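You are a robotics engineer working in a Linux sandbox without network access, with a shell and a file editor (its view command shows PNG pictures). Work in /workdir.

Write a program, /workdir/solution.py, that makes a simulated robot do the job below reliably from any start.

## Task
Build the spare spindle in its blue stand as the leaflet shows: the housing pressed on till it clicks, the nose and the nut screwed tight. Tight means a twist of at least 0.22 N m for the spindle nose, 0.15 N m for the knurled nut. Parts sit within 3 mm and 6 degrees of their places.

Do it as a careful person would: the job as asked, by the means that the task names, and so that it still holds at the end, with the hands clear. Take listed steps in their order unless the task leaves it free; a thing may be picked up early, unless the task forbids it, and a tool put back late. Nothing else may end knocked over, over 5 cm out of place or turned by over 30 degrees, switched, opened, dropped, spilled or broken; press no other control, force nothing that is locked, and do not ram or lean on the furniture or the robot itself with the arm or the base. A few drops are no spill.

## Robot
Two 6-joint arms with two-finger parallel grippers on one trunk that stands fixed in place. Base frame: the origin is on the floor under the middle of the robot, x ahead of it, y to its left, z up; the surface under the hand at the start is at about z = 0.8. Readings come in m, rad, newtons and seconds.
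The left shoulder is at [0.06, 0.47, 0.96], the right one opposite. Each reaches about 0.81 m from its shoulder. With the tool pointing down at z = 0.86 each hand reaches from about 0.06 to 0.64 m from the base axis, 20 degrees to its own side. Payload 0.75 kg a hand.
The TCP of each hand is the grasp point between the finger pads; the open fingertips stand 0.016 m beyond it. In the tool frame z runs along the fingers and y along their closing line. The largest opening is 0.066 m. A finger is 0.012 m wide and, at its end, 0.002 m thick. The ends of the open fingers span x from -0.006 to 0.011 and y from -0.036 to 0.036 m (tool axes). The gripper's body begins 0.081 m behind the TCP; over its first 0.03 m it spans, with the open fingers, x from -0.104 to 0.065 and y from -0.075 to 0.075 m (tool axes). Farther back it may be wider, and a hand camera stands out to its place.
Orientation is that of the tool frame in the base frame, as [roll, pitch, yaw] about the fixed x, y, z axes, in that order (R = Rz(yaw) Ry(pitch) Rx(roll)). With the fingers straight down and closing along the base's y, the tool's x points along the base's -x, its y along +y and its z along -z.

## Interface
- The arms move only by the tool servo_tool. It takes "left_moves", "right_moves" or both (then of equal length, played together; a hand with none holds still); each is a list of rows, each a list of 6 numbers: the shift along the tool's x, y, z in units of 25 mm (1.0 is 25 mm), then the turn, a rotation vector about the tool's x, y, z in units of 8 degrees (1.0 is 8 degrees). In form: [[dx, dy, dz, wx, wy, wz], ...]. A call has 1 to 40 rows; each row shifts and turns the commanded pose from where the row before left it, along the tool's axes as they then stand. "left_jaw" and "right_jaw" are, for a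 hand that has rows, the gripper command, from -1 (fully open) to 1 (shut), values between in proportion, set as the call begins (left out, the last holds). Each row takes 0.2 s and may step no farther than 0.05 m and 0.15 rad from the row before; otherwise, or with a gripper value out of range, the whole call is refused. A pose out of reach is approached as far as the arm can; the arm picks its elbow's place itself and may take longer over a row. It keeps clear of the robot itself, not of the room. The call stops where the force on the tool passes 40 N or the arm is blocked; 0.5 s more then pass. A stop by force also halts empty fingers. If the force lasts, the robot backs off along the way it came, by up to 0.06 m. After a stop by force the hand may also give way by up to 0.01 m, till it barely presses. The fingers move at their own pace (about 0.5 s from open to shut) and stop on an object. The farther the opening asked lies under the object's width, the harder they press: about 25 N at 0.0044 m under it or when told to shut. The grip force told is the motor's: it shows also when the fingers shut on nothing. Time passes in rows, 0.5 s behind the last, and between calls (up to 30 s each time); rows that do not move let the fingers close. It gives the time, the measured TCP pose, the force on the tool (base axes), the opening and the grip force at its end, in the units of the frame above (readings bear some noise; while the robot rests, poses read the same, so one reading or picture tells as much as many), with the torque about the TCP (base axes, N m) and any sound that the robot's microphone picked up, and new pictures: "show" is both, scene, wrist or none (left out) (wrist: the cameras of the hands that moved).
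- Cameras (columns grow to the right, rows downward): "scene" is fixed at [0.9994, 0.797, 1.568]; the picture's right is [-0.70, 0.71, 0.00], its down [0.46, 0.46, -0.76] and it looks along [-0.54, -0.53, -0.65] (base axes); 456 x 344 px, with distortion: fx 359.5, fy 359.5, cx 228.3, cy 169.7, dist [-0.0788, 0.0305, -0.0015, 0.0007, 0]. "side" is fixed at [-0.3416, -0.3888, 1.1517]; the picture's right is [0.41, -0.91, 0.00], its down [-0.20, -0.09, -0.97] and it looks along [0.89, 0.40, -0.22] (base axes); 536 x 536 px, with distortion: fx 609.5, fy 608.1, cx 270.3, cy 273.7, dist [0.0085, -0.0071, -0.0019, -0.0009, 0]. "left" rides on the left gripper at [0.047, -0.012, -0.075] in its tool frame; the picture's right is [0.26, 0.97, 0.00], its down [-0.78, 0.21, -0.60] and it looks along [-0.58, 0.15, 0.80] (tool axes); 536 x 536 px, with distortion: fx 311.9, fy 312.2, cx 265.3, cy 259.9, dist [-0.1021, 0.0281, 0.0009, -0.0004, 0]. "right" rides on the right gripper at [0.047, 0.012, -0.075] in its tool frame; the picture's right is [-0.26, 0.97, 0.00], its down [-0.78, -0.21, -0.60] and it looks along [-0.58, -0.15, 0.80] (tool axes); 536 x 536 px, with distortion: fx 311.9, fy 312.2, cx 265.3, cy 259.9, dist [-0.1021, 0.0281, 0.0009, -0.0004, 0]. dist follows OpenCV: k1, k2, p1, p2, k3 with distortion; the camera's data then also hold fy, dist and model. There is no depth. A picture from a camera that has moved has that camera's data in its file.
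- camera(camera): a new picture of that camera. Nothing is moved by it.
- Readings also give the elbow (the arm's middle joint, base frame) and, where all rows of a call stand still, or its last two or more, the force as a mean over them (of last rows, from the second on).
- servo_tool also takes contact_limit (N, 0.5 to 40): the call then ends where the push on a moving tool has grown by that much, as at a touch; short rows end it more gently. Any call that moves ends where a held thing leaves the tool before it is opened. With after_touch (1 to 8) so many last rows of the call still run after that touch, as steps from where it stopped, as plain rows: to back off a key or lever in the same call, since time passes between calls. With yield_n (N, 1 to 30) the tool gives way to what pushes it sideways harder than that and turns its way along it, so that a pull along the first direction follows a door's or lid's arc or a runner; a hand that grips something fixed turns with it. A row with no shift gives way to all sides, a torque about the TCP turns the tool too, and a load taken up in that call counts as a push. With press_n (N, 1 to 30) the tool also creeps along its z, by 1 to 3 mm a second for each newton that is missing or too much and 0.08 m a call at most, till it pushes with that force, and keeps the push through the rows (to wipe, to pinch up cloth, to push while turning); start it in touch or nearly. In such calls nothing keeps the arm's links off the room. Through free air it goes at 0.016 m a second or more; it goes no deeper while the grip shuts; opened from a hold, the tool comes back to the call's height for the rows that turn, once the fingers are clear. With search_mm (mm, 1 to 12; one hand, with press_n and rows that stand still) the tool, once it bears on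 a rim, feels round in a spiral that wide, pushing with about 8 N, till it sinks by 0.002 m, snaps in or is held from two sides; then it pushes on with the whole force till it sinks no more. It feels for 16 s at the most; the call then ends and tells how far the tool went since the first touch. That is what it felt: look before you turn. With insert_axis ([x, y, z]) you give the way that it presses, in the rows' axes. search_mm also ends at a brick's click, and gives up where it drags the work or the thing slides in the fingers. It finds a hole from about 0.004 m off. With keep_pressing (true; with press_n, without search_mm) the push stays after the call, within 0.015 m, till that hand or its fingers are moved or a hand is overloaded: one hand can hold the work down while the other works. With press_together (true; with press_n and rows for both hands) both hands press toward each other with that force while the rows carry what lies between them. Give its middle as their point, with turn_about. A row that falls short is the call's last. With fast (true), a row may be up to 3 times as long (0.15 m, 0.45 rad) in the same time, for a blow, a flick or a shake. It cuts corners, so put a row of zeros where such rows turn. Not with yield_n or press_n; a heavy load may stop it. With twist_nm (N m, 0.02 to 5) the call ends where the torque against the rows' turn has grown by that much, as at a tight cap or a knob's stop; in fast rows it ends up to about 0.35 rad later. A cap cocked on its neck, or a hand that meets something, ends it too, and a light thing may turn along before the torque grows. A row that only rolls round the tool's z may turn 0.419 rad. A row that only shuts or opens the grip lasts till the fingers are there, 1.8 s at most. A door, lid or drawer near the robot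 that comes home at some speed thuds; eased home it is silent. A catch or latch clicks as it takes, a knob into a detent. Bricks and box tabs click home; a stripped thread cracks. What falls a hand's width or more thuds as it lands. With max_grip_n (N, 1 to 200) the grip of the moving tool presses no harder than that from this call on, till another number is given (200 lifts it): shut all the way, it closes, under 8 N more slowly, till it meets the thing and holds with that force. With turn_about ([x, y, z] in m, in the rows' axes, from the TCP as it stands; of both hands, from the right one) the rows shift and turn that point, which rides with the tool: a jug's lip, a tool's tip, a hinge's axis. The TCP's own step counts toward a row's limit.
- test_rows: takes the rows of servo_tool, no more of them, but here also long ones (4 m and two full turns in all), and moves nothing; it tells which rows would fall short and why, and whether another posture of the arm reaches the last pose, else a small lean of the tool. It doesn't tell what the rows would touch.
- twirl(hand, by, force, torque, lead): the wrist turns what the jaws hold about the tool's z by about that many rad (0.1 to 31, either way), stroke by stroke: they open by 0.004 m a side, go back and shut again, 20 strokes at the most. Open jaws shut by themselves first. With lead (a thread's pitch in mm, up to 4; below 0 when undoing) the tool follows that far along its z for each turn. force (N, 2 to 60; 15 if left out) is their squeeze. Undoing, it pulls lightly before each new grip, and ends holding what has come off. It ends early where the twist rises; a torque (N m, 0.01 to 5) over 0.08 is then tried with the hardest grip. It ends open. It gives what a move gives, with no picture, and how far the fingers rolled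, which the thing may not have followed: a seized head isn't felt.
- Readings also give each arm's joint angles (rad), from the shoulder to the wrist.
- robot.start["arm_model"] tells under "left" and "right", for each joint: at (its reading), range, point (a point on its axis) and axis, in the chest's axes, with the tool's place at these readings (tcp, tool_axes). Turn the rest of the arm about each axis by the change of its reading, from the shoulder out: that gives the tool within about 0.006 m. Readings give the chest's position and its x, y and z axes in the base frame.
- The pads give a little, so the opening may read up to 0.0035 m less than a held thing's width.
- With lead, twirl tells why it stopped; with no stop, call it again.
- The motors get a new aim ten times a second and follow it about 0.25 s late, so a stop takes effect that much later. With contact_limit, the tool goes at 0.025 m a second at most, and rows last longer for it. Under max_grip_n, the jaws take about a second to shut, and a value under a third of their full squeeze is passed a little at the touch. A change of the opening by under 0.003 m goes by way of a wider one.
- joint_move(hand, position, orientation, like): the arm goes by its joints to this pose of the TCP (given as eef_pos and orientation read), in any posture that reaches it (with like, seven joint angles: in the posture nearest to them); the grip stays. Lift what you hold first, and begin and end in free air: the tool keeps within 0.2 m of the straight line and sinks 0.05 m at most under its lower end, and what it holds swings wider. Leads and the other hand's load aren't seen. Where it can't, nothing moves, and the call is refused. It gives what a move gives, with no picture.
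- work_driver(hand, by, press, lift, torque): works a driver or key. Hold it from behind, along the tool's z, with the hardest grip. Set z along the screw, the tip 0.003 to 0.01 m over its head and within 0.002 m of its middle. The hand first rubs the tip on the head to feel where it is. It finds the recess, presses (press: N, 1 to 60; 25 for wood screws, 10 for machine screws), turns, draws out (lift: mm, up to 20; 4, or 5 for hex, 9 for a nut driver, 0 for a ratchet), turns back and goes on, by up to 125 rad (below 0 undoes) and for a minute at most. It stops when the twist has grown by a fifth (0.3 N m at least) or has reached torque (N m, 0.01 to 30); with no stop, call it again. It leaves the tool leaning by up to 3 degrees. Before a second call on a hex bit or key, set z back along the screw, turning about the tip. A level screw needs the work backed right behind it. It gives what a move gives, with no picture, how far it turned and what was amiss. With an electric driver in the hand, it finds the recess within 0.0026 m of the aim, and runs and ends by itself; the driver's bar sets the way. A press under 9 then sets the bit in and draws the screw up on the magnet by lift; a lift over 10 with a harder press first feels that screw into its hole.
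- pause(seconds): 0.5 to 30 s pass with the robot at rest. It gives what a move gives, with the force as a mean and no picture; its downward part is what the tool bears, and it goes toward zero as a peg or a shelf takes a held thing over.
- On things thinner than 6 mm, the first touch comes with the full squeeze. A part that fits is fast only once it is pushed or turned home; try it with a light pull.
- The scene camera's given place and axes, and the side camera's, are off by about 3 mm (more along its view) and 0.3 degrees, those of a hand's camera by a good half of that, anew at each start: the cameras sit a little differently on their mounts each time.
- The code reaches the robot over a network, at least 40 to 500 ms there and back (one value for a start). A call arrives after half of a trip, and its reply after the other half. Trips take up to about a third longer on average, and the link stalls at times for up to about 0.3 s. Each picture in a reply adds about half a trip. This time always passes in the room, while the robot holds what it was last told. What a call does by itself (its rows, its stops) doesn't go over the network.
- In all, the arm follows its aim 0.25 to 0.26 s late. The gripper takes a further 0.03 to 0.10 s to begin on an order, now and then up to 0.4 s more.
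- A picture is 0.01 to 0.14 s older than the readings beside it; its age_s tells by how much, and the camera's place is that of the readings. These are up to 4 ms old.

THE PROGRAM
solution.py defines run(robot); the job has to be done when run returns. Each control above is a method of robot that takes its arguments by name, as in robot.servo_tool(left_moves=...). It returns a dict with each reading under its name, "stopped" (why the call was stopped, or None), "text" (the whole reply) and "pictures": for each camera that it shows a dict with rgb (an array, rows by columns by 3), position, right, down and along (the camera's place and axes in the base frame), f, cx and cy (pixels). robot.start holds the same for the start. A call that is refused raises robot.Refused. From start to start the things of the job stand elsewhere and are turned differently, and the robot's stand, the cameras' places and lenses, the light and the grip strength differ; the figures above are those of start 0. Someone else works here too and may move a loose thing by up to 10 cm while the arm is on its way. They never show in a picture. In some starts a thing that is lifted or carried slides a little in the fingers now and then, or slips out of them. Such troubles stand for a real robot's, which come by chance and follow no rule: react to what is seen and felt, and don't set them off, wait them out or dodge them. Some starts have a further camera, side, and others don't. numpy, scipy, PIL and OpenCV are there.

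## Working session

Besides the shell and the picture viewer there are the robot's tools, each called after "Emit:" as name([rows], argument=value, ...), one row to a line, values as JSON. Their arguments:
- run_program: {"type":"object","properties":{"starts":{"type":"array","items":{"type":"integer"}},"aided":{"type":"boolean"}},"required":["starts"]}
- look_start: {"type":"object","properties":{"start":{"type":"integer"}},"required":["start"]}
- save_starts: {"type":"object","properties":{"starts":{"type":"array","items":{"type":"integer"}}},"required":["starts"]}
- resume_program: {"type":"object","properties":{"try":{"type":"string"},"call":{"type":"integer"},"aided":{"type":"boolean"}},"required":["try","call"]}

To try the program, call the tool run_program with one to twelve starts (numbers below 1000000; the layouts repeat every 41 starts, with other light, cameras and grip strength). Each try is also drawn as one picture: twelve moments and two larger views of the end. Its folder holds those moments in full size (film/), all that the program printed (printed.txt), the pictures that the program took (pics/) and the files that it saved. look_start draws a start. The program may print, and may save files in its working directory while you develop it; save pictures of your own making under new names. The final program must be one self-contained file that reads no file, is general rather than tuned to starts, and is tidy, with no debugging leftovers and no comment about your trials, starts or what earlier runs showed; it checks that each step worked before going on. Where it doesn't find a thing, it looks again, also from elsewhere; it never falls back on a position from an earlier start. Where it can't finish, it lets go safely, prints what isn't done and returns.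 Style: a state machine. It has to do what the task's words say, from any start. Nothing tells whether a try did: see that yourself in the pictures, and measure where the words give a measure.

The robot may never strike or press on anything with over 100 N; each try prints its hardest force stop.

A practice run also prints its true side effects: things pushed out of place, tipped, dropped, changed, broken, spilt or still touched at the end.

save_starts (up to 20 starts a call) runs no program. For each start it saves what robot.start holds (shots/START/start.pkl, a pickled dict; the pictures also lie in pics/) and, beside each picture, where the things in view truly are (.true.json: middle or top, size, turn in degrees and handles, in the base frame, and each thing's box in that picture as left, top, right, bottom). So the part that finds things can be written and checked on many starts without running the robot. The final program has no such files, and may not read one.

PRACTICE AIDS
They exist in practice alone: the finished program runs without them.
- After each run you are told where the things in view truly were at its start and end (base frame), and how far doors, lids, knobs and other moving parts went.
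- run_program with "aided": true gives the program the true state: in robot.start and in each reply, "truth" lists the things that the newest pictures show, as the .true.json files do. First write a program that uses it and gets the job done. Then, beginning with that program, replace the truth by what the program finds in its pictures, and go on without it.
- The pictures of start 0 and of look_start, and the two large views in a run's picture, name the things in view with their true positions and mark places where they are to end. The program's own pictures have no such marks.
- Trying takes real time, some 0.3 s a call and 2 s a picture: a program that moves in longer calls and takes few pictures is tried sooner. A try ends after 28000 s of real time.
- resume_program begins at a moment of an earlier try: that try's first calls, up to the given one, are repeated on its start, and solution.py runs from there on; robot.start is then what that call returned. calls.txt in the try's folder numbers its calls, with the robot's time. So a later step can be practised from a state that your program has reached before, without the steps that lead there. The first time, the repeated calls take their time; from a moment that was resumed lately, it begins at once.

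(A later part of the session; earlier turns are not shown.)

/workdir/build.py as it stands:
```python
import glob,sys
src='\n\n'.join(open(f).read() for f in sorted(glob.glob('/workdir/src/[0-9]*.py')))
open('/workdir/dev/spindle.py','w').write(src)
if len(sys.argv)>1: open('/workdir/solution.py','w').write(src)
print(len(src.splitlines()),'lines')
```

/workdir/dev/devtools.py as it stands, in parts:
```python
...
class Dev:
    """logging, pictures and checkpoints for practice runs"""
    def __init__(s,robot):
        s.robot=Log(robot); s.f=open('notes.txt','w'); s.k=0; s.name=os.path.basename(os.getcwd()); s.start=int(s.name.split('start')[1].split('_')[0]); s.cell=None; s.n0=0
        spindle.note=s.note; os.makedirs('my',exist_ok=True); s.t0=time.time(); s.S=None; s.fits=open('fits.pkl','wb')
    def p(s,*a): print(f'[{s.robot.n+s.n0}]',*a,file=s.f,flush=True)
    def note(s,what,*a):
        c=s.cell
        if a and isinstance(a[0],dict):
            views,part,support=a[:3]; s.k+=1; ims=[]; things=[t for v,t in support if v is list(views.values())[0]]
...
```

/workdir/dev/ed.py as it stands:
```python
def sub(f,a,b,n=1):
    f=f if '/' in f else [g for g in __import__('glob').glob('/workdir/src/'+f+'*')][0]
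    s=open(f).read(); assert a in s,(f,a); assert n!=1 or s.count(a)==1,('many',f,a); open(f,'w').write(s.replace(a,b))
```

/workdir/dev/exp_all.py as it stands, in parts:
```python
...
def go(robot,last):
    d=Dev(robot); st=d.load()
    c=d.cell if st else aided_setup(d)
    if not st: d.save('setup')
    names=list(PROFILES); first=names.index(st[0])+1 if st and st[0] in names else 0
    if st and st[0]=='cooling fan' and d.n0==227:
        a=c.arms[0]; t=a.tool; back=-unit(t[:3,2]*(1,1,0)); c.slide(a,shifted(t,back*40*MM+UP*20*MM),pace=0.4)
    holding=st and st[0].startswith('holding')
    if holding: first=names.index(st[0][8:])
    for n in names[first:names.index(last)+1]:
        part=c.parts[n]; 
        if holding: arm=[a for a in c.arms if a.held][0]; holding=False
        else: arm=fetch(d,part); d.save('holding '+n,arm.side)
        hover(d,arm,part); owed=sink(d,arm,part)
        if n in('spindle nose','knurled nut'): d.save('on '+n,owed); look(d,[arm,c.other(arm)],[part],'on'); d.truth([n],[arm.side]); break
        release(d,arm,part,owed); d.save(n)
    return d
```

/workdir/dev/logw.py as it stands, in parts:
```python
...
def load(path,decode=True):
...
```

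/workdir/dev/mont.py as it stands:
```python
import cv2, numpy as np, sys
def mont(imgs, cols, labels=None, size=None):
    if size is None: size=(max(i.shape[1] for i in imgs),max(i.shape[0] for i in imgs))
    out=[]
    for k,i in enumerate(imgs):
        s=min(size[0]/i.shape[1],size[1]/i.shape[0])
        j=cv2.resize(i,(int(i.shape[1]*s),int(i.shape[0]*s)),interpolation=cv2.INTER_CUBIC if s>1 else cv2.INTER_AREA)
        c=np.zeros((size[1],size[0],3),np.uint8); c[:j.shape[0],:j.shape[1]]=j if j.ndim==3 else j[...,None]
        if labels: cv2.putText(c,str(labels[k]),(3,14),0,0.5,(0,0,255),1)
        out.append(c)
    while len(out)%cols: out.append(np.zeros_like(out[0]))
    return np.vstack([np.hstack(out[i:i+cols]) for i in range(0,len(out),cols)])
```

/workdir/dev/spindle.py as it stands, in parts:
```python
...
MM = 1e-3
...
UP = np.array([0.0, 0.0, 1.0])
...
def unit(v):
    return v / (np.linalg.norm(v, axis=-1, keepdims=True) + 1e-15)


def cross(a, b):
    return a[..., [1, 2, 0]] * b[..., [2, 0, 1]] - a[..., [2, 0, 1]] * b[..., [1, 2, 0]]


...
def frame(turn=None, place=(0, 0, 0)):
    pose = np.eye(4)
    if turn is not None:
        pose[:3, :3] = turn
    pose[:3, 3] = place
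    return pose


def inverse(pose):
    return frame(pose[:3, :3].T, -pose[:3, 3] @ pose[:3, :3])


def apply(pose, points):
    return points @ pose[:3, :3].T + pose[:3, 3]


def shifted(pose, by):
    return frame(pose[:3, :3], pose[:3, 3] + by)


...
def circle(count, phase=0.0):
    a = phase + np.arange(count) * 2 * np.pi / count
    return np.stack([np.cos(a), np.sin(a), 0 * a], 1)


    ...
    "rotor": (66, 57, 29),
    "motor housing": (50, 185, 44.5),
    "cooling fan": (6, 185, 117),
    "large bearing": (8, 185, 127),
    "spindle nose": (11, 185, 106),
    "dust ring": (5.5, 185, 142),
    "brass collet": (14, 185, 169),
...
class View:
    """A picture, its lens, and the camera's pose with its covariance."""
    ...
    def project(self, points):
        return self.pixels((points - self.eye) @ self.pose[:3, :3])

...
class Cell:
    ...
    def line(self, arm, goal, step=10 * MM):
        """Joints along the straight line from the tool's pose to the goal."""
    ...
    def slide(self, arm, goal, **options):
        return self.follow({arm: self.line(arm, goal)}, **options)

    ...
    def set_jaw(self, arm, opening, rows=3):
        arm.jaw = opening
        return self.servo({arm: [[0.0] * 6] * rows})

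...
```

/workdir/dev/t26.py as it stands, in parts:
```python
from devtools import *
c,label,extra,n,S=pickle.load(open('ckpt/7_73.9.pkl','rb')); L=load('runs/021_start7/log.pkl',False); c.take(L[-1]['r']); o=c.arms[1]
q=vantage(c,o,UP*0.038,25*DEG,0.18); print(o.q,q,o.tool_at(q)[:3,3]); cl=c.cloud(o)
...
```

```bash
cd /workdir/runs/027_start7; cat notes.txt | grep -v back| sed 's/  */ /g' | cut -c1-200; python - <<'E'
import sys; sys.path.insert(0,'/workdir/dev')
from logw import load
L=load('log.pkl',False)
for a,e in list(zip(L,L[1:]))[:9]: print(e['name'],len(e['kw'].get('right_moves',[])),round(e['r'].get('time_s',0)-a['r']['time_s'],1),round(e['dt'],1))
print(L[2]['r']['text'][:900])
E
```

```text
[377] turn 54.5 pinch [ -0.67 -1.66 125.15] F [4.2 4.8 2.1] T [-0.09 0.03 0.05] lag [ 10. -47. 2. -13. -3. 18.] 53.7 773.6
[378] turn -10.7 pinch [ 0.16 -1.64 124.23] F [-0.6 -6.3 3.5] T [-0.12 0. 0.07] lag [ 12. -2. -15. 2. 7. 14.] 53.7 778.7
[381] TRUTH nose [ 0. -1. 110.] t0 y161.0 | housing [ 0. -1. 43.5] t0 y-48.0 | cover [ 0. -1. 25.] t0 y-37.0 | rotor [ 0. -1. 29.] t0 y-177.0
[384] shut 119.0 pinch [ -1.08 0.33 122.03] F [-4.2 -2.6 0. ] T [ 0.05 -0.07 -0.06] lag [ 1. -18. -6. 1. -4. -6.] 54.6 792.1
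[385] turn 54.3 pinch [ -1.32 -0.84 122.15] F [ 5.3 6.1 -0.1] T [-0.03 0.17 0.05] lag [ 4. -53. 3. -3. -3. 3.] 54.6 797.2
[386] turn -10.6 pinch [ -0.38 -0.83 121.43] F [-1.8 -7.1 1.2] T [ 0.2 -0.07 0.08] lag [ 12. -9. -10. -3. 3. 11.] 54.6 802.2
[389] TRUTH nose [ 0. -1. 110.] t0 y31.0 | housing [ 0. -1. 43.5] t0 y-50.0 | cover [ 0. -1. 25.] t0 y-38.0 | rotor [ 0. -1. 29.] t0 y-178.0
[392] shut 119.5 pinch [ -0.51 -0.14 122.14] F [-6.9 -5.4 -0.5] T [ 0.12 -0.08 -0.08] lag [ -0. -15. -10. 2. -2. 3.] 54.4 815.8
[393] turn 54.7 pinch [ -0.9 -1.6 121.9] F [4.6 6.4 2. ] T [-0.09 -0.09 0.02] lag [ 6. -52. 4. -6. -9. 14.] 54.4 820.9
[394] turn -10.7 pinch [ -0.58 -0.71 121.37] F [-0.3 -6. 1. ] T [ 0.04 -0.02 0.11] lag [ 10. -7. -12. -1. 3. 14.] 54.4 826.0
[397] TRUTH nose [ 0. -1. 109.] t0 y-99.0 | housing [ 0. -1. 43.5] t0 y-54.0 | cover [ 0. 0. 25.] t0 y-39.0 | rotor [ 0. -1. 29.] t0 y-180.0
[400] shut 119.4 pinch [ -0.13 -0.6 121.5 ] F [-3.1 -2.6 3.3] T [ 0.03 -0.02 0. ] lag [ 1. -15. -9. 2. -5. -1.] 54.0 839.3
[401] CHECKPOINT screwing call 401 time 840.4 real 137 cpu 4
[402] turn 54.4 pinch [ -1.8 -1.75 121.33] F [4.3 4.8 2. ] T [-0.05 0.23 0.02] lag [ 5. -44. -8. -6. -3. 8.] 54.1 845.4
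[403] turn -10.7 pinch [ -2.44 0.42 121.11] F [-2.2 -6.2 1.5] T [0.24 0. 0.2 ] lag [ 8. 3. -25. -4. 11. 9.] 53.9 850.3
[406] TRUTH nose [ -1. 0. 109.] t0 y132.0 | housing [-1. 0. 43.5] t0 y-147.0 | cover [-1. 0. 25.] t0 y-51.0 | rotor [-1. -1. 29.] t0 y169.0
[409] shut 119.5 pinch [ -0.41 -0.27 120.52] F [-6.1 -5.6 0.2] T [ 0. -0.14 -0.06] lag [ 1. -9. -20. 2. 1. 4.] 53.7 863.7
[410] CHECKPOINT screwing call 410 time 864.9 real 188 cpu 5
[411] turn 54.2 pinch [ -0.95 -2.05 120.36] F [5.1 5.4 1.8] T [-0.19 0.06 0.12] lag [ 7. -43. -12. -8. 2. 13.] 53.7 869.9
[412] turn -11.4 pinch [ -2.17 0.58 119.96] F [-1.8 -6.4 2.3] T [ 0.24 -0.06 0.15] lag [ 9. -4. -15. -7. 1. 7.] 53.7 874.9
[415] TRUTH nose [ -1. 0. 109.] t0 y1.0 | housing [-1. 0. 43.5] t0 y82.0 | cover [-1. 0. 25.] t0 y-70.0 | rotor [-1. 0. 29.] t0 y150.0
[418] shut 119.0 pinch [ -0.92 -1.18 118.81] F [-0.4 -1.1 4.6] T [-0.26 0.12 0.08] lag [ 2. -5. -33. -2. 7. 2.] 54.1 888.5
[419] CHECKPOINT screwing call 419 time 889.6 real 247 cpu 6
[420] turn 54.0 pinch [ -3.28 -1.13 118.81] F [3.7 4.1 1.4] T [-0.03 0.23 0.08] lag [ 3. -41. -20. -5. 3. -1.] 54.1 894.6
[421] turn -10.9 pinch [ -3.24 1.3 118.73] F [-2.2 -7.4 0.6] T [ 0.24 -0.07 0.19] lag [ 7. 7. -40. -6. 18. 3.] 54.1 899.7
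[424] TRUTH nose [ -1. 0. 109.] t0 y-129.0 | housing [-1. 0. 43.5] t0 y-48.0 | cover [-1. 0. 25.] t0 y-90.0 | rotor [-1. 0. 29.] t0 y129.0
[427] shut 119.4 pinch [ -0.88 0.06 119.23] F [-2.2 -1.4 2.5] T [-0.14 -0.07 -0.04] lag [ 0. -1. -38. 0. 10. 7.] 54.5 913.2
[428] turn 54.7 pinch [ -0.65 -1.05 119.39] F [5.5 5.6 0.8] T [-0.17 0.04 0.04] lag [ 6. -41. -17. -6. 6. 18.] 54.5 918.2
[429] turn -10.8 pinch [ -1.56 -0.03 118.99] F [-1.9 -5.7 1.9] T [-0.08 -0.03 0.15] lag [ 7. 9. -42. 2. 16. 10.] 54.5 923.3
[432] TRUTH nose [ 0. 0. 109.] t0 y100.0 | housing [ 0. 0. 43.5] t0 y-178.0 | cover [ 0. 0. 25.] t0 y-98.0 | rotor [ 0. 0. 29.] t0 y122.0
[435] shut 119.2 pinch [ -0.67 0.18 120.67] F [-7. -6.5 0. ] T [ 0.09 0. -0.03] lag [ -2. 4. -42. 3. 13. 5.] 54.4 936.3
servo_tool 18 4.4 14.4
servo_tool 21 5.1 15.1
servo_tool 1 0.8 2.7
servo_tool 1 1.0 1.9
camera 0 0.0 1.1
servo_tool 40 9.2 5.9
servo_tool 1 0.9 0.7
servo_tool 1 1.5 3.1
servo_tool 21 5.1 15.6
time_s: 778.7
left_eef_pos: [0.1546, 0.2576, 1.0832]
left_orientation: [-3.129, 0.599, 2.002]
left_force: [0.4, 1.0, -0.2]
left_torque: [0.02, 0.05, 0.04]
left_gripper_width: 0.052
left_grip_force: 0.1
left_joint angles: [1.141, -0.815, 0.0, 2.255, 0.012, 1.103, -0.003]
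left_elbow: [-0.0127, 0.6318, 1.2097]
right_eef_pos: [0.3985, -0.0161, 0.9521]
right_orientation: [-3.077, 0.443, 3.021]
right_force: [-0.6, -6.3, 3.5]
right_torque: [-0.12, 0.0, 0.07]
right_gripper_width: 0.0537
right_grip_force: 33.6
right_joint angles: [1.08, 0.714, 0.0, 0.909, -0.44, 1.428, 1.258]
right_elbow: [0.1742, -0.2556, 1.1463]
right joints allow a turn about the tool's z of: [1.745, -4.189]
chest position: [-0.0, -0.0001, 0.9599]
chest axes: [[1.0, 0.0, 0.0], [0.0, 1.0, 0.0], [0.0, 0.0, 1.0]]
```

```bash
cd /workdir; cat > /tmp/e.py <<'E'
import sys; sys.path.insert(0,'/workdir/dev')
from ed import sub
sub('30','(11, 185, 106)','(11, 185, 109)')
sub('30','(5.5, 185, 142)','(5.5, 185, 145)')
sub('30','(50, 185, 44.5)','(50, 185, 45)')
sub('/workdir/dev/exp_all.py','''    if st and st[0]=='cooling fan' and d.n0==227:
        a=c.arms[0]; t=a.tool; back=-unit(t[:3,2]*(1,1,0)); c.slide(a,shifted(t,back*40*MM+UP*20*MM),pace=0.4)
''','''    if st and st[0]=='screwing':
        a=c.arms[1]; c.set_jaw(a,0.066); t=a.tool; back=-unit(t[:3,2]*(1,1,0)); c.slide(a,shifted(t,back*60*MM+UP*45*MM),pace=0.4)
        c.parts['spindle nose'].pose=frame(None,UP*0.109); first=names.index('dust ring')
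''')
E
python /tmp/e.py; python build.py; cat > solution.py <<'E'
import sys; sys.path.insert(0,'/workdir/dev')
from exp_all import *
def run(robot): go(robot,'knurled nut')
E
```

```text
1133 lines
```

Emit:
resume_program(try="027_start7", call=410, aided=true)

```text
start 7: the program crashed; ended at 1042 s after 95 calls; force stops 0; side effects: sp burr is still touched; picture: runs/028_start7/film.png
truly, at the start (base frame, m): rear cover middle [0.283, 0.266, 0.823], turned 98.0 degrees; small bearing middle [0.376, 0.225, 0.816], turned -14.0 degrees; rotor middle [0.475, 0.215, 0.89], turned -90.0 degrees; cooling fan middle [0.273, 0.09, 0.815], turned -75.0 degrees; large bearing middle [0.393, -0.133, 0.816], turned -151.0 degrees; dust ring middle [0.314, -0.127, 0.814], turned -127.0 degrees; brass collet middle [0.412, -0.181, 0.819], turned 104.0 degrees; long trimming burr middle [0.485, -0.23, 0.835], turned -90.0 degrees; motor housing middle [0.448, 0.094, 0.847], turned 39.0 degrees; spindle nose middle [0.46, -0.135, 0.828], turned -90.0 degrees; knurled nut middle [0.448, -0.282, 0.821], turned 179.0 degrees; spindle build stand middle [0.395, -0.01, 0.826], turned -90.0 degrees; spindle kit board middle [0.4, -0.01, 0.82], turned -90.0 degrees; toggle clamp lever middle [0.629, -0.097, 0.917], turned to -0.0 degrees (shut 0.0, open 62.0); carbon offcut middle [0.715, -0.279, 0.911], turned -90.0 degrees; toggle clamp arm middle [0.768, -0.097, 0.916], turned to 0.0 degrees (shut -1.0, open 100.0)
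truly, at the end (base frame, m): rear cover middle [0.394, -0.011, 0.848], turned -51.0 degrees; rotor middle [0.395, -0.011, 0.917], turned 169.0 degrees; dust ring middle [0.395, -0.011, 0.96], turned -117.0 degrees; brass collet middle [0.395, -0.011, 0.994], turned 133.0 degrees; long trimming burr middle [0.485, -0.23, 0.883], turned -90.0 degrees; motor housing middle [0.395, -0.01, 0.891], turned -148.0 degrees; spindle nose middle [0.395, -0.01, 0.937], turned 132.0 degrees; knurled nut middle [0.448, -0.282, 0.821], turned 179.0 degrees; toggle clamp lever middle [0.629, -0.097, 0.917], turned to -0.0 degrees (shut 0.0, open 62.0); spindle build stand middle [0.395, -0.011, 0.826], turned -90.0 degrees; carbon offcut middle [0.715, -0.279, 0.911], turned -90.0 degrees; spindle kit board middle [0.4, -0.01, 0.82], turned -90.0 degrees; toggle clamp arm middle [0.768, -0.097, 0.916], turned to 0.0 degrees (shut -1.0, open 100.0); carbon helmet shell middle [0.827, -0.088, 0.981], turned -90.0 degrees; spindle leaflet middle [0.39, 0.535, 0.933], turned -87.0 degrees
truly, parts that move: toggle clamp lever turns from 0 (shut) to 62 (open) degrees: -0 at the start, -0 to -0 on the way, -0 at the end; toggle clamp arm turns from -1 (shut) to 100 (open) degrees: 0 at the start, 0 to 0 on the way, 0 at the end
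resuming /workdir/ckpt/7_864.9.pkl 864.9 screwing
AttributeError: 'NoneType' object has no attribute 'cos'

The above exception was the direct cause of the following exception:

Traceback (most recent call last):
  File "solution.py", line 3, in run
    def run(robot): go(robot,'knurled nut')
                    ~~^^^^^^^^^^^^^^^^^^^^^
  File "/workdir/dev/exp_all.py", line 83, in go
    hover(d,arm,part); owed=sink(d,arm,part)
    ~~~~~^^^^^^^^^^^^
  File "/workdir/dev/exp_all.py", line 38, in hover
    way=arm.slant(arm.joints_for(tool(part.entry)),0.35)
                                 ~~~~^^^^^^^^^^^^
  File "/workdir/dev/exp_all.py", line 37, in <lambda>
    tool=lambda z:frame(about_z(turn),axis_at(c,part,z))@inverse(arm.in_hand)
                        ~~~~~~~^^^^^^
  File "/workdir/dev/spindle.py", line 41, in about_z
    c, s = np.cos(a), np.sin(a)
           ~~~~~~^^^
TypeError: loop of ufunc does not support argument 0 of type NoneType which has no callable cos method
```

```bash
cd /workdir/runs/028_start7; cat notes.txt | grep -v "hand\|step\|glide [17]" | sed 's/  */ /g;s/lag.*//' | cut -c1-200
```

```text
[412] dust ring left 0.49 lean 35
[416] #1 examine dust ring [ -80.91 -116.78 -0.29] tilt [-0.5 1.2] stand:3/0.19 ring:194/0.71
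[419] #2 examine dust ring [ -80.83 -116.99 -0.16] tilt [-0.2 0.7] ring:203/0.75
[422] gripped left open 26.8 pinch [ -81.7 -116.87 4.29] F [ 0.2 -2.1 2.2] 
[424] #3 examine dust ring [ -81.17 -117.74 44.08] tilt [-0.4 -0.2] stand:17/0.72 ring:143/0.72
[424] lifted left open 26.8 pinch [ -81.41 -117.91 48.29] F [ 0.6 0. -2.7] grip pt [-0.69 0.25 -1.09] lean 35.3 side -0.3
[425] TRUTH dust ring [ -81. -117. 44.5] tilt 0 yaw -128.0 [44. 53.]
[426] CHECKPOINT holding dust ring call 426 time 906.0 real 47 cpu 11
[429] placing 0.01 way [ 0.38 0.08 -1. ] q [-0.96 0.39 1.24 -0.03 0.96 0.18]
[430] #4 align dust ring [-10.65 1.07 210.09] tilt [0.6 0.3] stand:5/0.44 ring:142/0.73 rotor:90/0.63 stand:31/0.70 ring:78/0.78 rotor:72/0.74 | rotor [-0.52 -0.69 28.96] [-0.16 0.24]
[433] #5 align2 dust ring [ -3.4 -0.26 192.78] tilt [ 0.1 -0. ] stand:7/0.48 ring:143/0.70 rotor:67/0.63 stand:30/0.71 ring:74/0.81 rotor:62/0.73 | rotor [-0.62 -0.86 28.05] [-0.11 0.48]
[434] glide 3.5 [ 0.31 -0.04 -0.86] [ 0.08 -0.17] 
[436] glide 0.3 [-0.35 -0.16 1.3 ] [ 0.28 -0.39] 
[437] sink [ 0.07 -0.51] 186.3 [ 0.23 -0.29] owed 1.7 F [ 0.8 -1.4 1.3] 
[438] sink [-0.02 0.53] 182.5 [ 0.27 -0.4 ] owed 0.0 F [ 1.1 -0.9 0.5] 
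[439] sink [0.35 0.11] 180.7 [ 0.17 -0.19] owed 0.0 F [ 0.6 -1.4 1.5] 
[440] sink [-0.04 -0.26] 170.0 [ 0.06 -0.06] owed 0.0 F [ 1.8 -0.6 1.2] 
[441] sink [-0.34 0.29] 158.3 [ 0.05 -0.07] owed 0.0 F [-0.1 -0.5 1.2] 
[442] sink [ 0.01 -0.47] 150.0 [ 0.02 -0.1 ] owed 0.0 F [ 0. -0.6 2.5] 
[443] sink [-0.44 0.06] 145.7 [-0. -0.1] owed 0.0 F [-0.1 -0.9 2.9] 
[444] sink [ 0.11 -0.36] 145.6 [-0.12 0.03] owed 1.9 F [0. 0. 5.8] 
[445] sink [ 0.56 -0.79] 145.8 [-0.21 0.24] owed 4.2 F [-1.4 1.7 5.5] 
[446] sink [ 0.96 -1.63] 145.8 [-0.46 0.57] owed 6.2 F [0.3 1.2 8. ] 
[447] #6 down dust ring [ 0.4 -1.55 145.31] tilt [ 0.1 -0.1] stand:43/0.68 ring:86/0.76 stand:28/0.69 ring:51/0.76
[449] []
[451] #7 left dust ring [ -0.85 0.2 145.1 ] tilt [-0.2 0. ] stand:106/0.69 ring:100/0.82 rotor:74/0.69 stand:28/0.72 ring:84/0.77 rotor:65/0.71 | rotor [-0.87 -0.36 28.74] [0.09 0.24]
[452] TRUTH dust ring [ -1. -1. 145.5] tilt 0 yaw -117.0 [145. 154.]
[452] TRUTH rotor [ 0. -1. 29.] tilt 0 yaw 169.0 [ 29. 185.]
[453] CHECKPOINT dust ring call 453 time 947.4 real 107 cpu 15
[453] brass collet right 0.49 lean 25
[457] #8 examine brass collet [ 19.59 -170.62 -1.9 ] tilt [-1.5 0. ] stand:3/0.81 collet:91/0.65
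[460] #9 examine brass collet [ 20.16 -170.28 -1.77] tilt [-1.4 -0.3] collet:103/0.62
[463] gripped right open 10.9 pinch [ 18.14 -171.16 11.08] F [1.7 1.4 2.8] 
[465] #10 examine brass collet [ 20.22 -168.53 44.23] tilt [-1.7 -0.9] stand:31/0.83 collet:57/0.67
[465] lifted right open 10.9 pinch [ 16.92 -169.89 58.16] F [-0.1 0.2 -2.8] grip pt [-2.79 -0.45 1.27] lean 23.6 side -0.7
[466] TRUTH brass collet [ 16. -170. 47.] tilt 0 yaw 104.0 [47. 65.]
[467] CHECKPOINT holding brass collet call 467 time 976.7 real 140 cpu 19
[470] placing 0.0 way [-0.12 0.42 -1. ] q [ 0.9 0.45 1.03 0.02 1.3 -0.2 ]
[471] #11 align brass collet [ 1.97 -14.18 210.34] tilt [ 0.2 -1.4] stand:46/0.70 collet:57/0.69 rotor:73/0.78 stand:17/0.63 collet:36/0.52 rotor:62/0.70 | rotor [-0.69 -0.72 28.57] [-0.02 0.37]
[474] #12 align2 brass collet [ 0.37 -3.41 190.96] tilt [ 0.2 -0.1] stand:54/0.69 collet:57/0.68 rotor:67/0.75 stand:13/0.68 collet:35/0.49 rotor:63/0.68 | rotor [-0.59 -0.94 28.43] [0.02 0.51]
[475] glide 3.5 [ 0.24 -0.52 0.72] [ 0.34 -0.02] 
[477] glide 0.3 [-0.92 0.06 -0.99] [ 0.33 -0.07] 
[478] sink [-0.41 0.47] 182.8 [ 0.23 -0.15] owed 0.0 F [0.8 1.6 1.8] 
[479] sink [-0.39 0.68] 181.5 [ 0.24 -0.15] owed 0.0 F [-0.2 0.4 1.4] 
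[480] sink [-0.46 0.39] 180.0 [ 0.24 -0.15] owed 0.0 F [1.3 1.1 1.6] 
[481] sink [1.23 0.82] 175.5 [ 0.08 -0.46] owed 0.0 F [1.2 2.4 7.2] 
[482] sink [0.82 0.83] 175.4 [-0.05 -0.71] owed 4.2 F [ 2. 2.7 12.1] 
[483] sink [0.77 0.86] 175.5 [-0.33 -1.02] owed 6.3 F [ 0.9 3.4 13.9] 
[484] sink [1.57 1.94] 175.4 [-0.5 -1.25] owed 8.3 F [ 2.4 2.9 13.7] 
[485] #13 down brass collet [ 2.14 3.81 174.02] tilt [-1. -1.6] stand:47/0.67 collet:34/0.64 stand:11/0.60 collet:27/0.46
[487] []
[489] #14 left brass collet [ -0.53 0.41 174.46] tilt [ 0.3 -1.4] stand:152/0.78 collet:44/0.65 rotor:42/0.69 stand:11/0.66 collet:43/0.75 rotor:43/0.74 | rotor [-0.75 -0.71 27.44] [0.1 0.34]
[490] TRUTH brass collet [ 0. -1. 175.] tilt 0 yaw 133.0 [175. 193.]
[490] TRUTH rotor [ 0. -1. 29.] tilt 0 yaw 169.0 [ 29. 185.]
[491] CHECKPOINT brass collet call 491 time 1014.0 real 200 cpu 24
[491] long trimming burr right inf lean 25
[495] #15 examine long trimming burr [ 90. -219.87 0.92] tilt [-0.2 0.5] burr:71/0.55
[498] #16 examine long trimming burr [ 89.67 -220.24 1.05] tilt [-1.5 1.4] burr:92/0.59
[501] gripped right open 6.8 pinch [ 89.16 -219.84 29.29] F [ 0.7 -0.8 5.5] 
[503] #17 examine long trimming burr [ 89.75 -220.09 49.07] tilt [-3.5 1.1] burr:74/0.83
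[503] lifted right open 6.8 pinch [ 88.99 -219.97 76.77] F [ 0.9 0. -2.3] grip pt [ 0.74 0.4 -0.62] lean 21.9 side 0.3
[504] TRUTH long trimming burr [ 90. -221. 47.] tilt 0 yaw -90.0 [47. 97.]
[505] CHECKPOINT holding long trimming burr call 505 time 1041.6 real 230 cpu 27
```

```bash
cd /workdir; cat > dev/zoom.py <<'E'
import sys; sys.path.insert(0,'/workdir/dev')
from devtools import *
import glob
def fits(run):
    d=glob.glob(f'/workdir/runs/{run}*')[0]; L={e['n']:e for e in load(d+'/log.pkl')}; out=[]
    with open(d+'/fits.pkl','rb') as f:
        while True:
            try: e=pickle.load(f)
            except EOFError: break
            e['V']={}
            n=e['n']
            for side,(pose,mask,tool,op) in e['views'].items():
                m=n
                while side not in (L[m]['r'].get('pictures') or {}): m-=1
                v=View(L[m]['r']['pictures'][side],pose,None,np.unpackbits(mask).reshape(536,536)); v.tool=tool; v.opening=op; e['V'][side]=v
            out.append(e)
    return {e['k']:e for e in out}
def sideview(v,pose,r,z0,z1,s,gamma=0.6):
    """picture rectified onto the plane through the part's axis that faces the eye"""
    eye=apply(inverse(pose),v.eye); ex=unit(cross(UP,eye))
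    X,Z=np.meshgrid(np.arange(-r,r,1/s),np.arange(z1,z0,-1/s))
    u=v.project(apply(pose,(X[...,None]*ex+Z[...,None]*UP)*MM)).astype(np.float32)
    im=cv2.remap(v.rgb,u[...,0],u[...,1],cv2.INTER_CUBIC)[...,::-1]; im=((im/255.)**gamma*255).astype(np.uint8).copy()
    for z in range(int(np.ceil(z0/5))*5,int(z1),5):
        y=int((z1-z)*s); cv2.line(im,(0,y),(8,y),(0,0,255)); cv2.putText(im,str(z),(9,y+4),0,0.35,(0,0,255)); cv2.circle(im,(int(r*s),y),1,(0,0,255))
    for x in range(-int(r)//5*5,int(r),5): cv2.line(im,(int((x+r)*s),0),(int((x+r)*s),8),(0,0,255))
    el=np.degrees(np.arctan2(eye[2]-(z0+z1)/2e3,np.hypot(*eye[:2]))); cv2.putText(im,f'el {el:.0f}',(30,20),0,0.5,(0,255,0))
    return im
E
python - <<'E'
import sys; sys.path.insert(0,'/workdir/dev')
from zoom import *
F=fits('028'); ims=[]
for k,side,n in ((9,'right','brass collet'),(11,'left','brass collet'),(12,'left','brass collet'),(14,'left','brass collet'),(16,'right','long trimming burr'),(17,'right','long trimming burr')):
    e=F[k]; ims.append(sideview(e['V'][side],e['things'][n],12,-12,58,10))
cv2.imwrite('v/a.png',np.hstack(ims))
E
```

```text
(no output)
```

View /workdir/v/a.png

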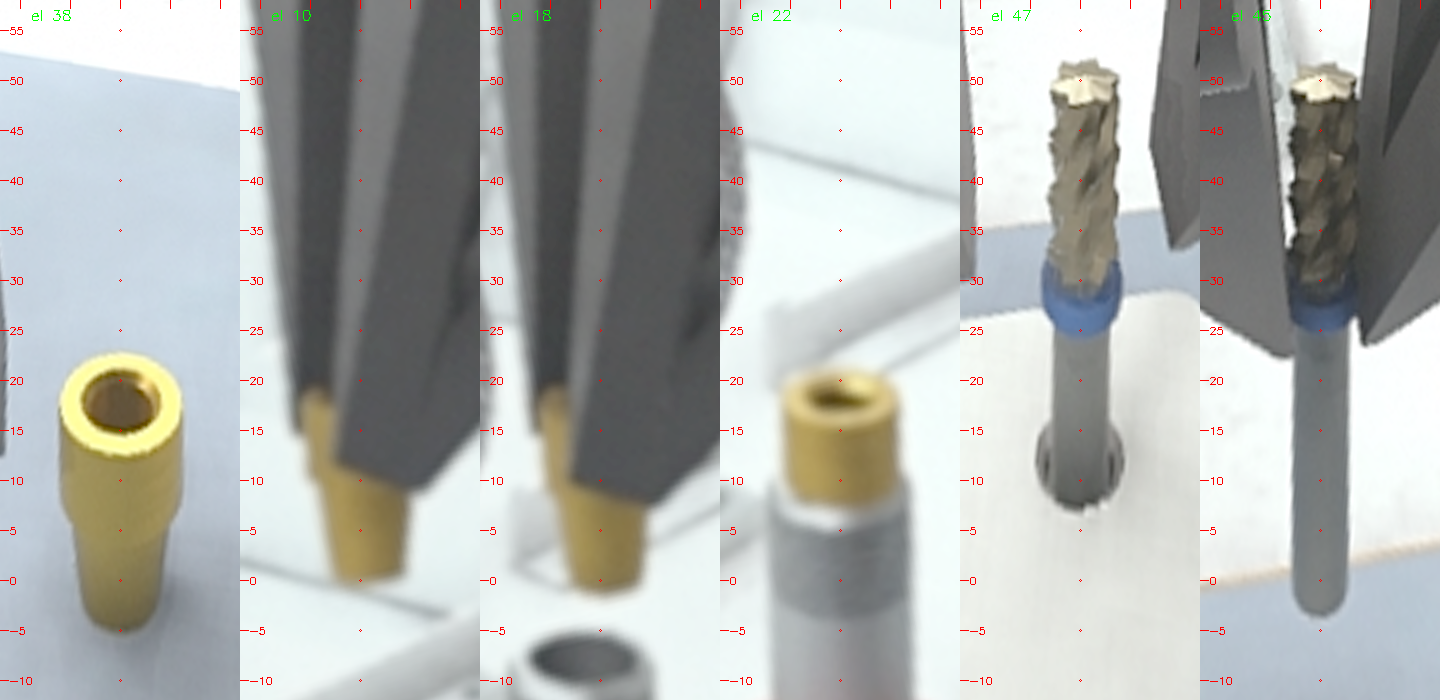

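```bash
cd /workdir; python - <<'E'
import sys; sys.path.insert(0,'/workdir/dev')
from zoom import *
F=fits('022'); print([(k,e['what'],e['part'].split()[-1]) for k,e in F.items() if e['what']!='calib'])
G=fits('023'); H=fits('024'); J=fits('028')
def pk(F,n,what,i=0,j=0):
    e=[e for e in F.values() if e['part']==n and e['what']==what][i]; return list(e['V'].values())[j],e['things'][n]
def sv(F,n,what,i,j,r,z0,z1): return cv2.resize(sideview(*pk(F,n,what,i,j),r,z0,z1,480/(z1-z0)),(int(480*2*r/(z1-z0)),480))
r1=[sv(F,'rear cover','examine',0,0,32,-25,50),sv(F,'rear cover','align2',0,1,32,-15,40),sv(F,'small bearing','examine',1,0,16,-16,28)]
r2=[sv(H,'large bearing','examine',1,0,19,-18,32),sv(G,'cooling fan','examine',1,0,22,-24,32),sv(J,'dust ring','examine',1,0,16,-14,24),sv(H,'spindle nose','examine',0,0,31,-30,58)]
W=1520
cv2.imwrite('v/a.png',np.vstack([cv2.copyMakeBorder(np.hstack(r),0,0,0,max(0,W-np.hstack(r).shape[1]),0)[:,:W] for r in (r1,r2)]))
def sv(F,n,what,i,j,r,z0,z1): return cv2.resize(sideview(*pk(F,n,what,i,j),r,z0,z1,900/(z1-z0)),(int(900*2*r/(z1-z0)),900))
r=[sv(F,'rotor','examine',0,0,20,0,170),sv(F,'rotor','align2',0,1,20,-10,170),sv(F,'rotor','left',0,1,20,0,170),sv(F,'motor housing','examine',0,0,29,-20,100),sv(F,'motor housing','align2',0,1,29,-15,95)]
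cv2.imwrite('v/b.png',np.hstack(r))
E
```

```text
[(1, 'align', 'cover'), (2, 'align2', 'cover'), (3, 'down', 'cover'), (4, 'left', 'cover'), (5, 'examine', 'bearing'), (6, 'examine', 'bearing'), (7, 'examine', 'bearing'), (8, 'align', 'bearing'), (9, 'align2', 'bearing'), (10, 'down', 'bearing'), (11, 'left', 'bearing'), (12, 'examine', 'rotor'), (13, 'examine', 'rotor'), (14, 'examine', 'rotor'), (15, 'align', 'rotor'), (16, 'align2', 'rotor'), (17, 'down', 'rotor'), (18, 'left', 'rotor'), (19, 'examine', 'housing'), (20, 'examine', 'housing'), (21, 'examine', 'housing'), (22, 'align', 'housing'), (23, 'align2', 'housing'), (24, 'down', 'housing'), (25, 'left', 'housing')]Traceback (most recent call last):
  File "<stdin>", line 8, in <module>
  File "<stdin>", line 7, in sv
  File "<stdin>", line 6, in pk
IndexError: list index out of range
```

View /workdir/v/a.png

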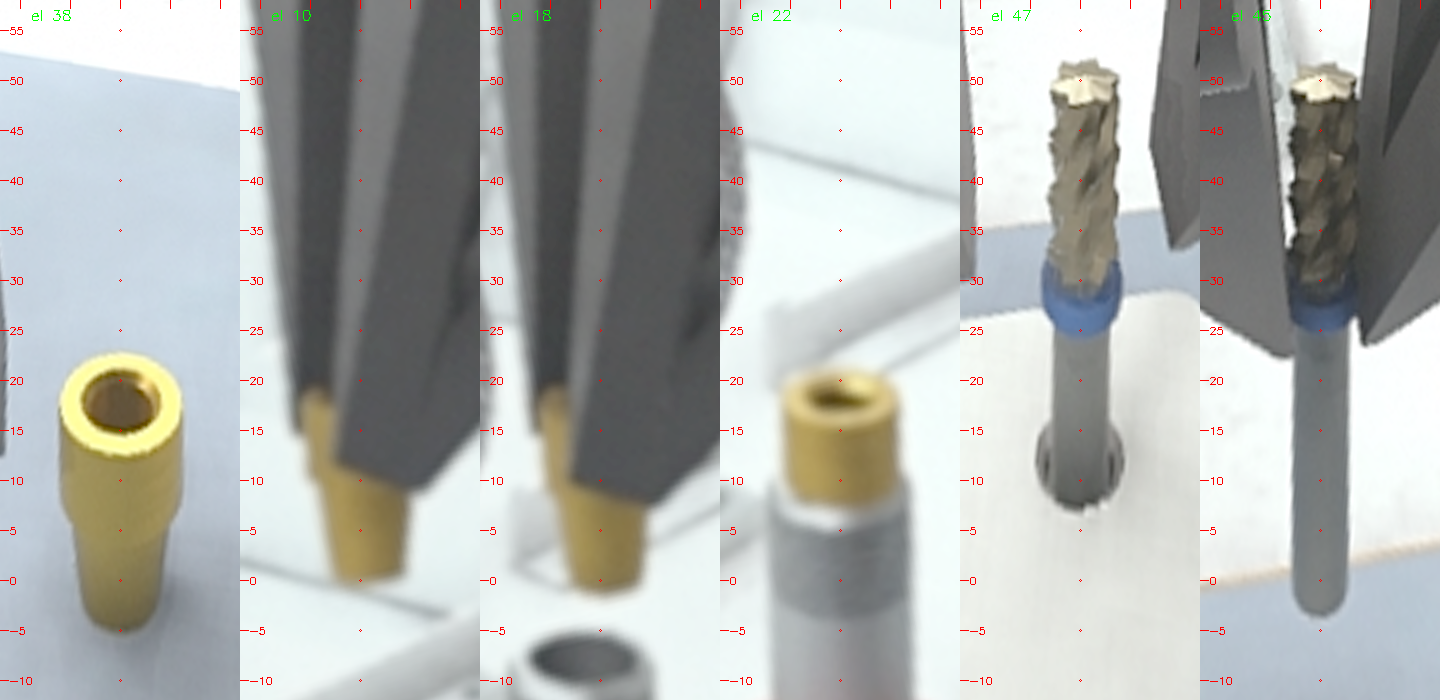

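View /workdir/v/b.png

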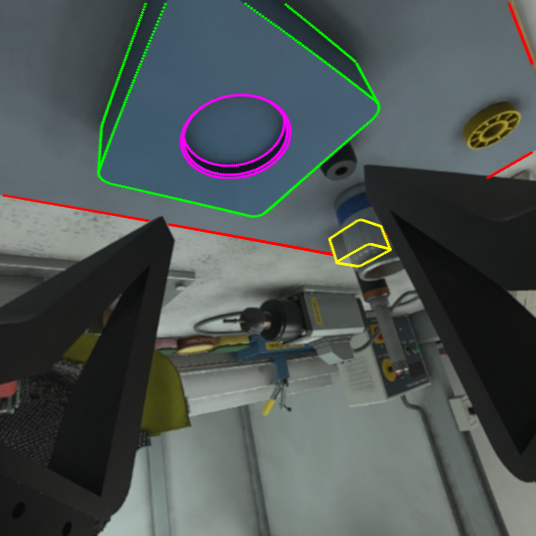

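```bash
cd /workdir; python - <<'E'
import sys; sys.path.insert(0,'/workdir/dev')
from zoom import *
F=fits('022'); G=fits('023'); H=fits('024'); J=fits('028')
def pk(F,n,what,i=0,j=0):
    e=[e for e in F.values() if e['part']==n and e['what']==what][i]; return list(e['V'].values())[j],e['things'][n]
def sv(F,n,what,i,j,r,z0,z1): return cv2.resize(sideview(*pk(F,n,what,i,j),r,z0,z1,480/(z1-z0)),(int(480*2*r/(z1-z0)),480))
r1=[sv(F,'rear cover','left',0,0,32,-25,50),sv(F,'rear cover','align2',0,1,32,-15,40),sv(F,'small bearing','examine',1,0,16,-16,28)]
r2=[sv(H,'large bearing','examine',1,0,19,-18,32),sv(G,'cooling fan','examine',1,0,22,-24,32),sv(J,'dust ring','examine',1,0,16,-14,24),sv(H,'spindle nose','examine',0,0,31,-30,58)]
W=1500
cv2.imwrite('v/a.png',np.vstack([cv2.copyMakeBorder(np.hstack(r),0,0,0,max(0,W-np.hstack(r).shape[1]),0)[:,:W] for r in (r1,r2)]))
def sv(F,n,what,i,j,r,z0,z1): return cv2.resize(sideview(*pk(F,n,what,i,j),r,z0,z1,900/(z1-z0)),(int(900*2*r/(z1-z0)),900))
r=[sv(F,'rotor','examine',0,0,20,0,170),sv(F,'rotor','align2',0,1,20,-10,170),sv(F,'rotor','left',0,1,20,0,170),sv(F,'motor housing','examine',0,0,29,-20,100),sv(F,'motor housing','align2',0,1,29,-15,95)]
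cv2.imwrite('v/b.png',np.hstack(r)); print('ok')
E
```

```text
ok
```

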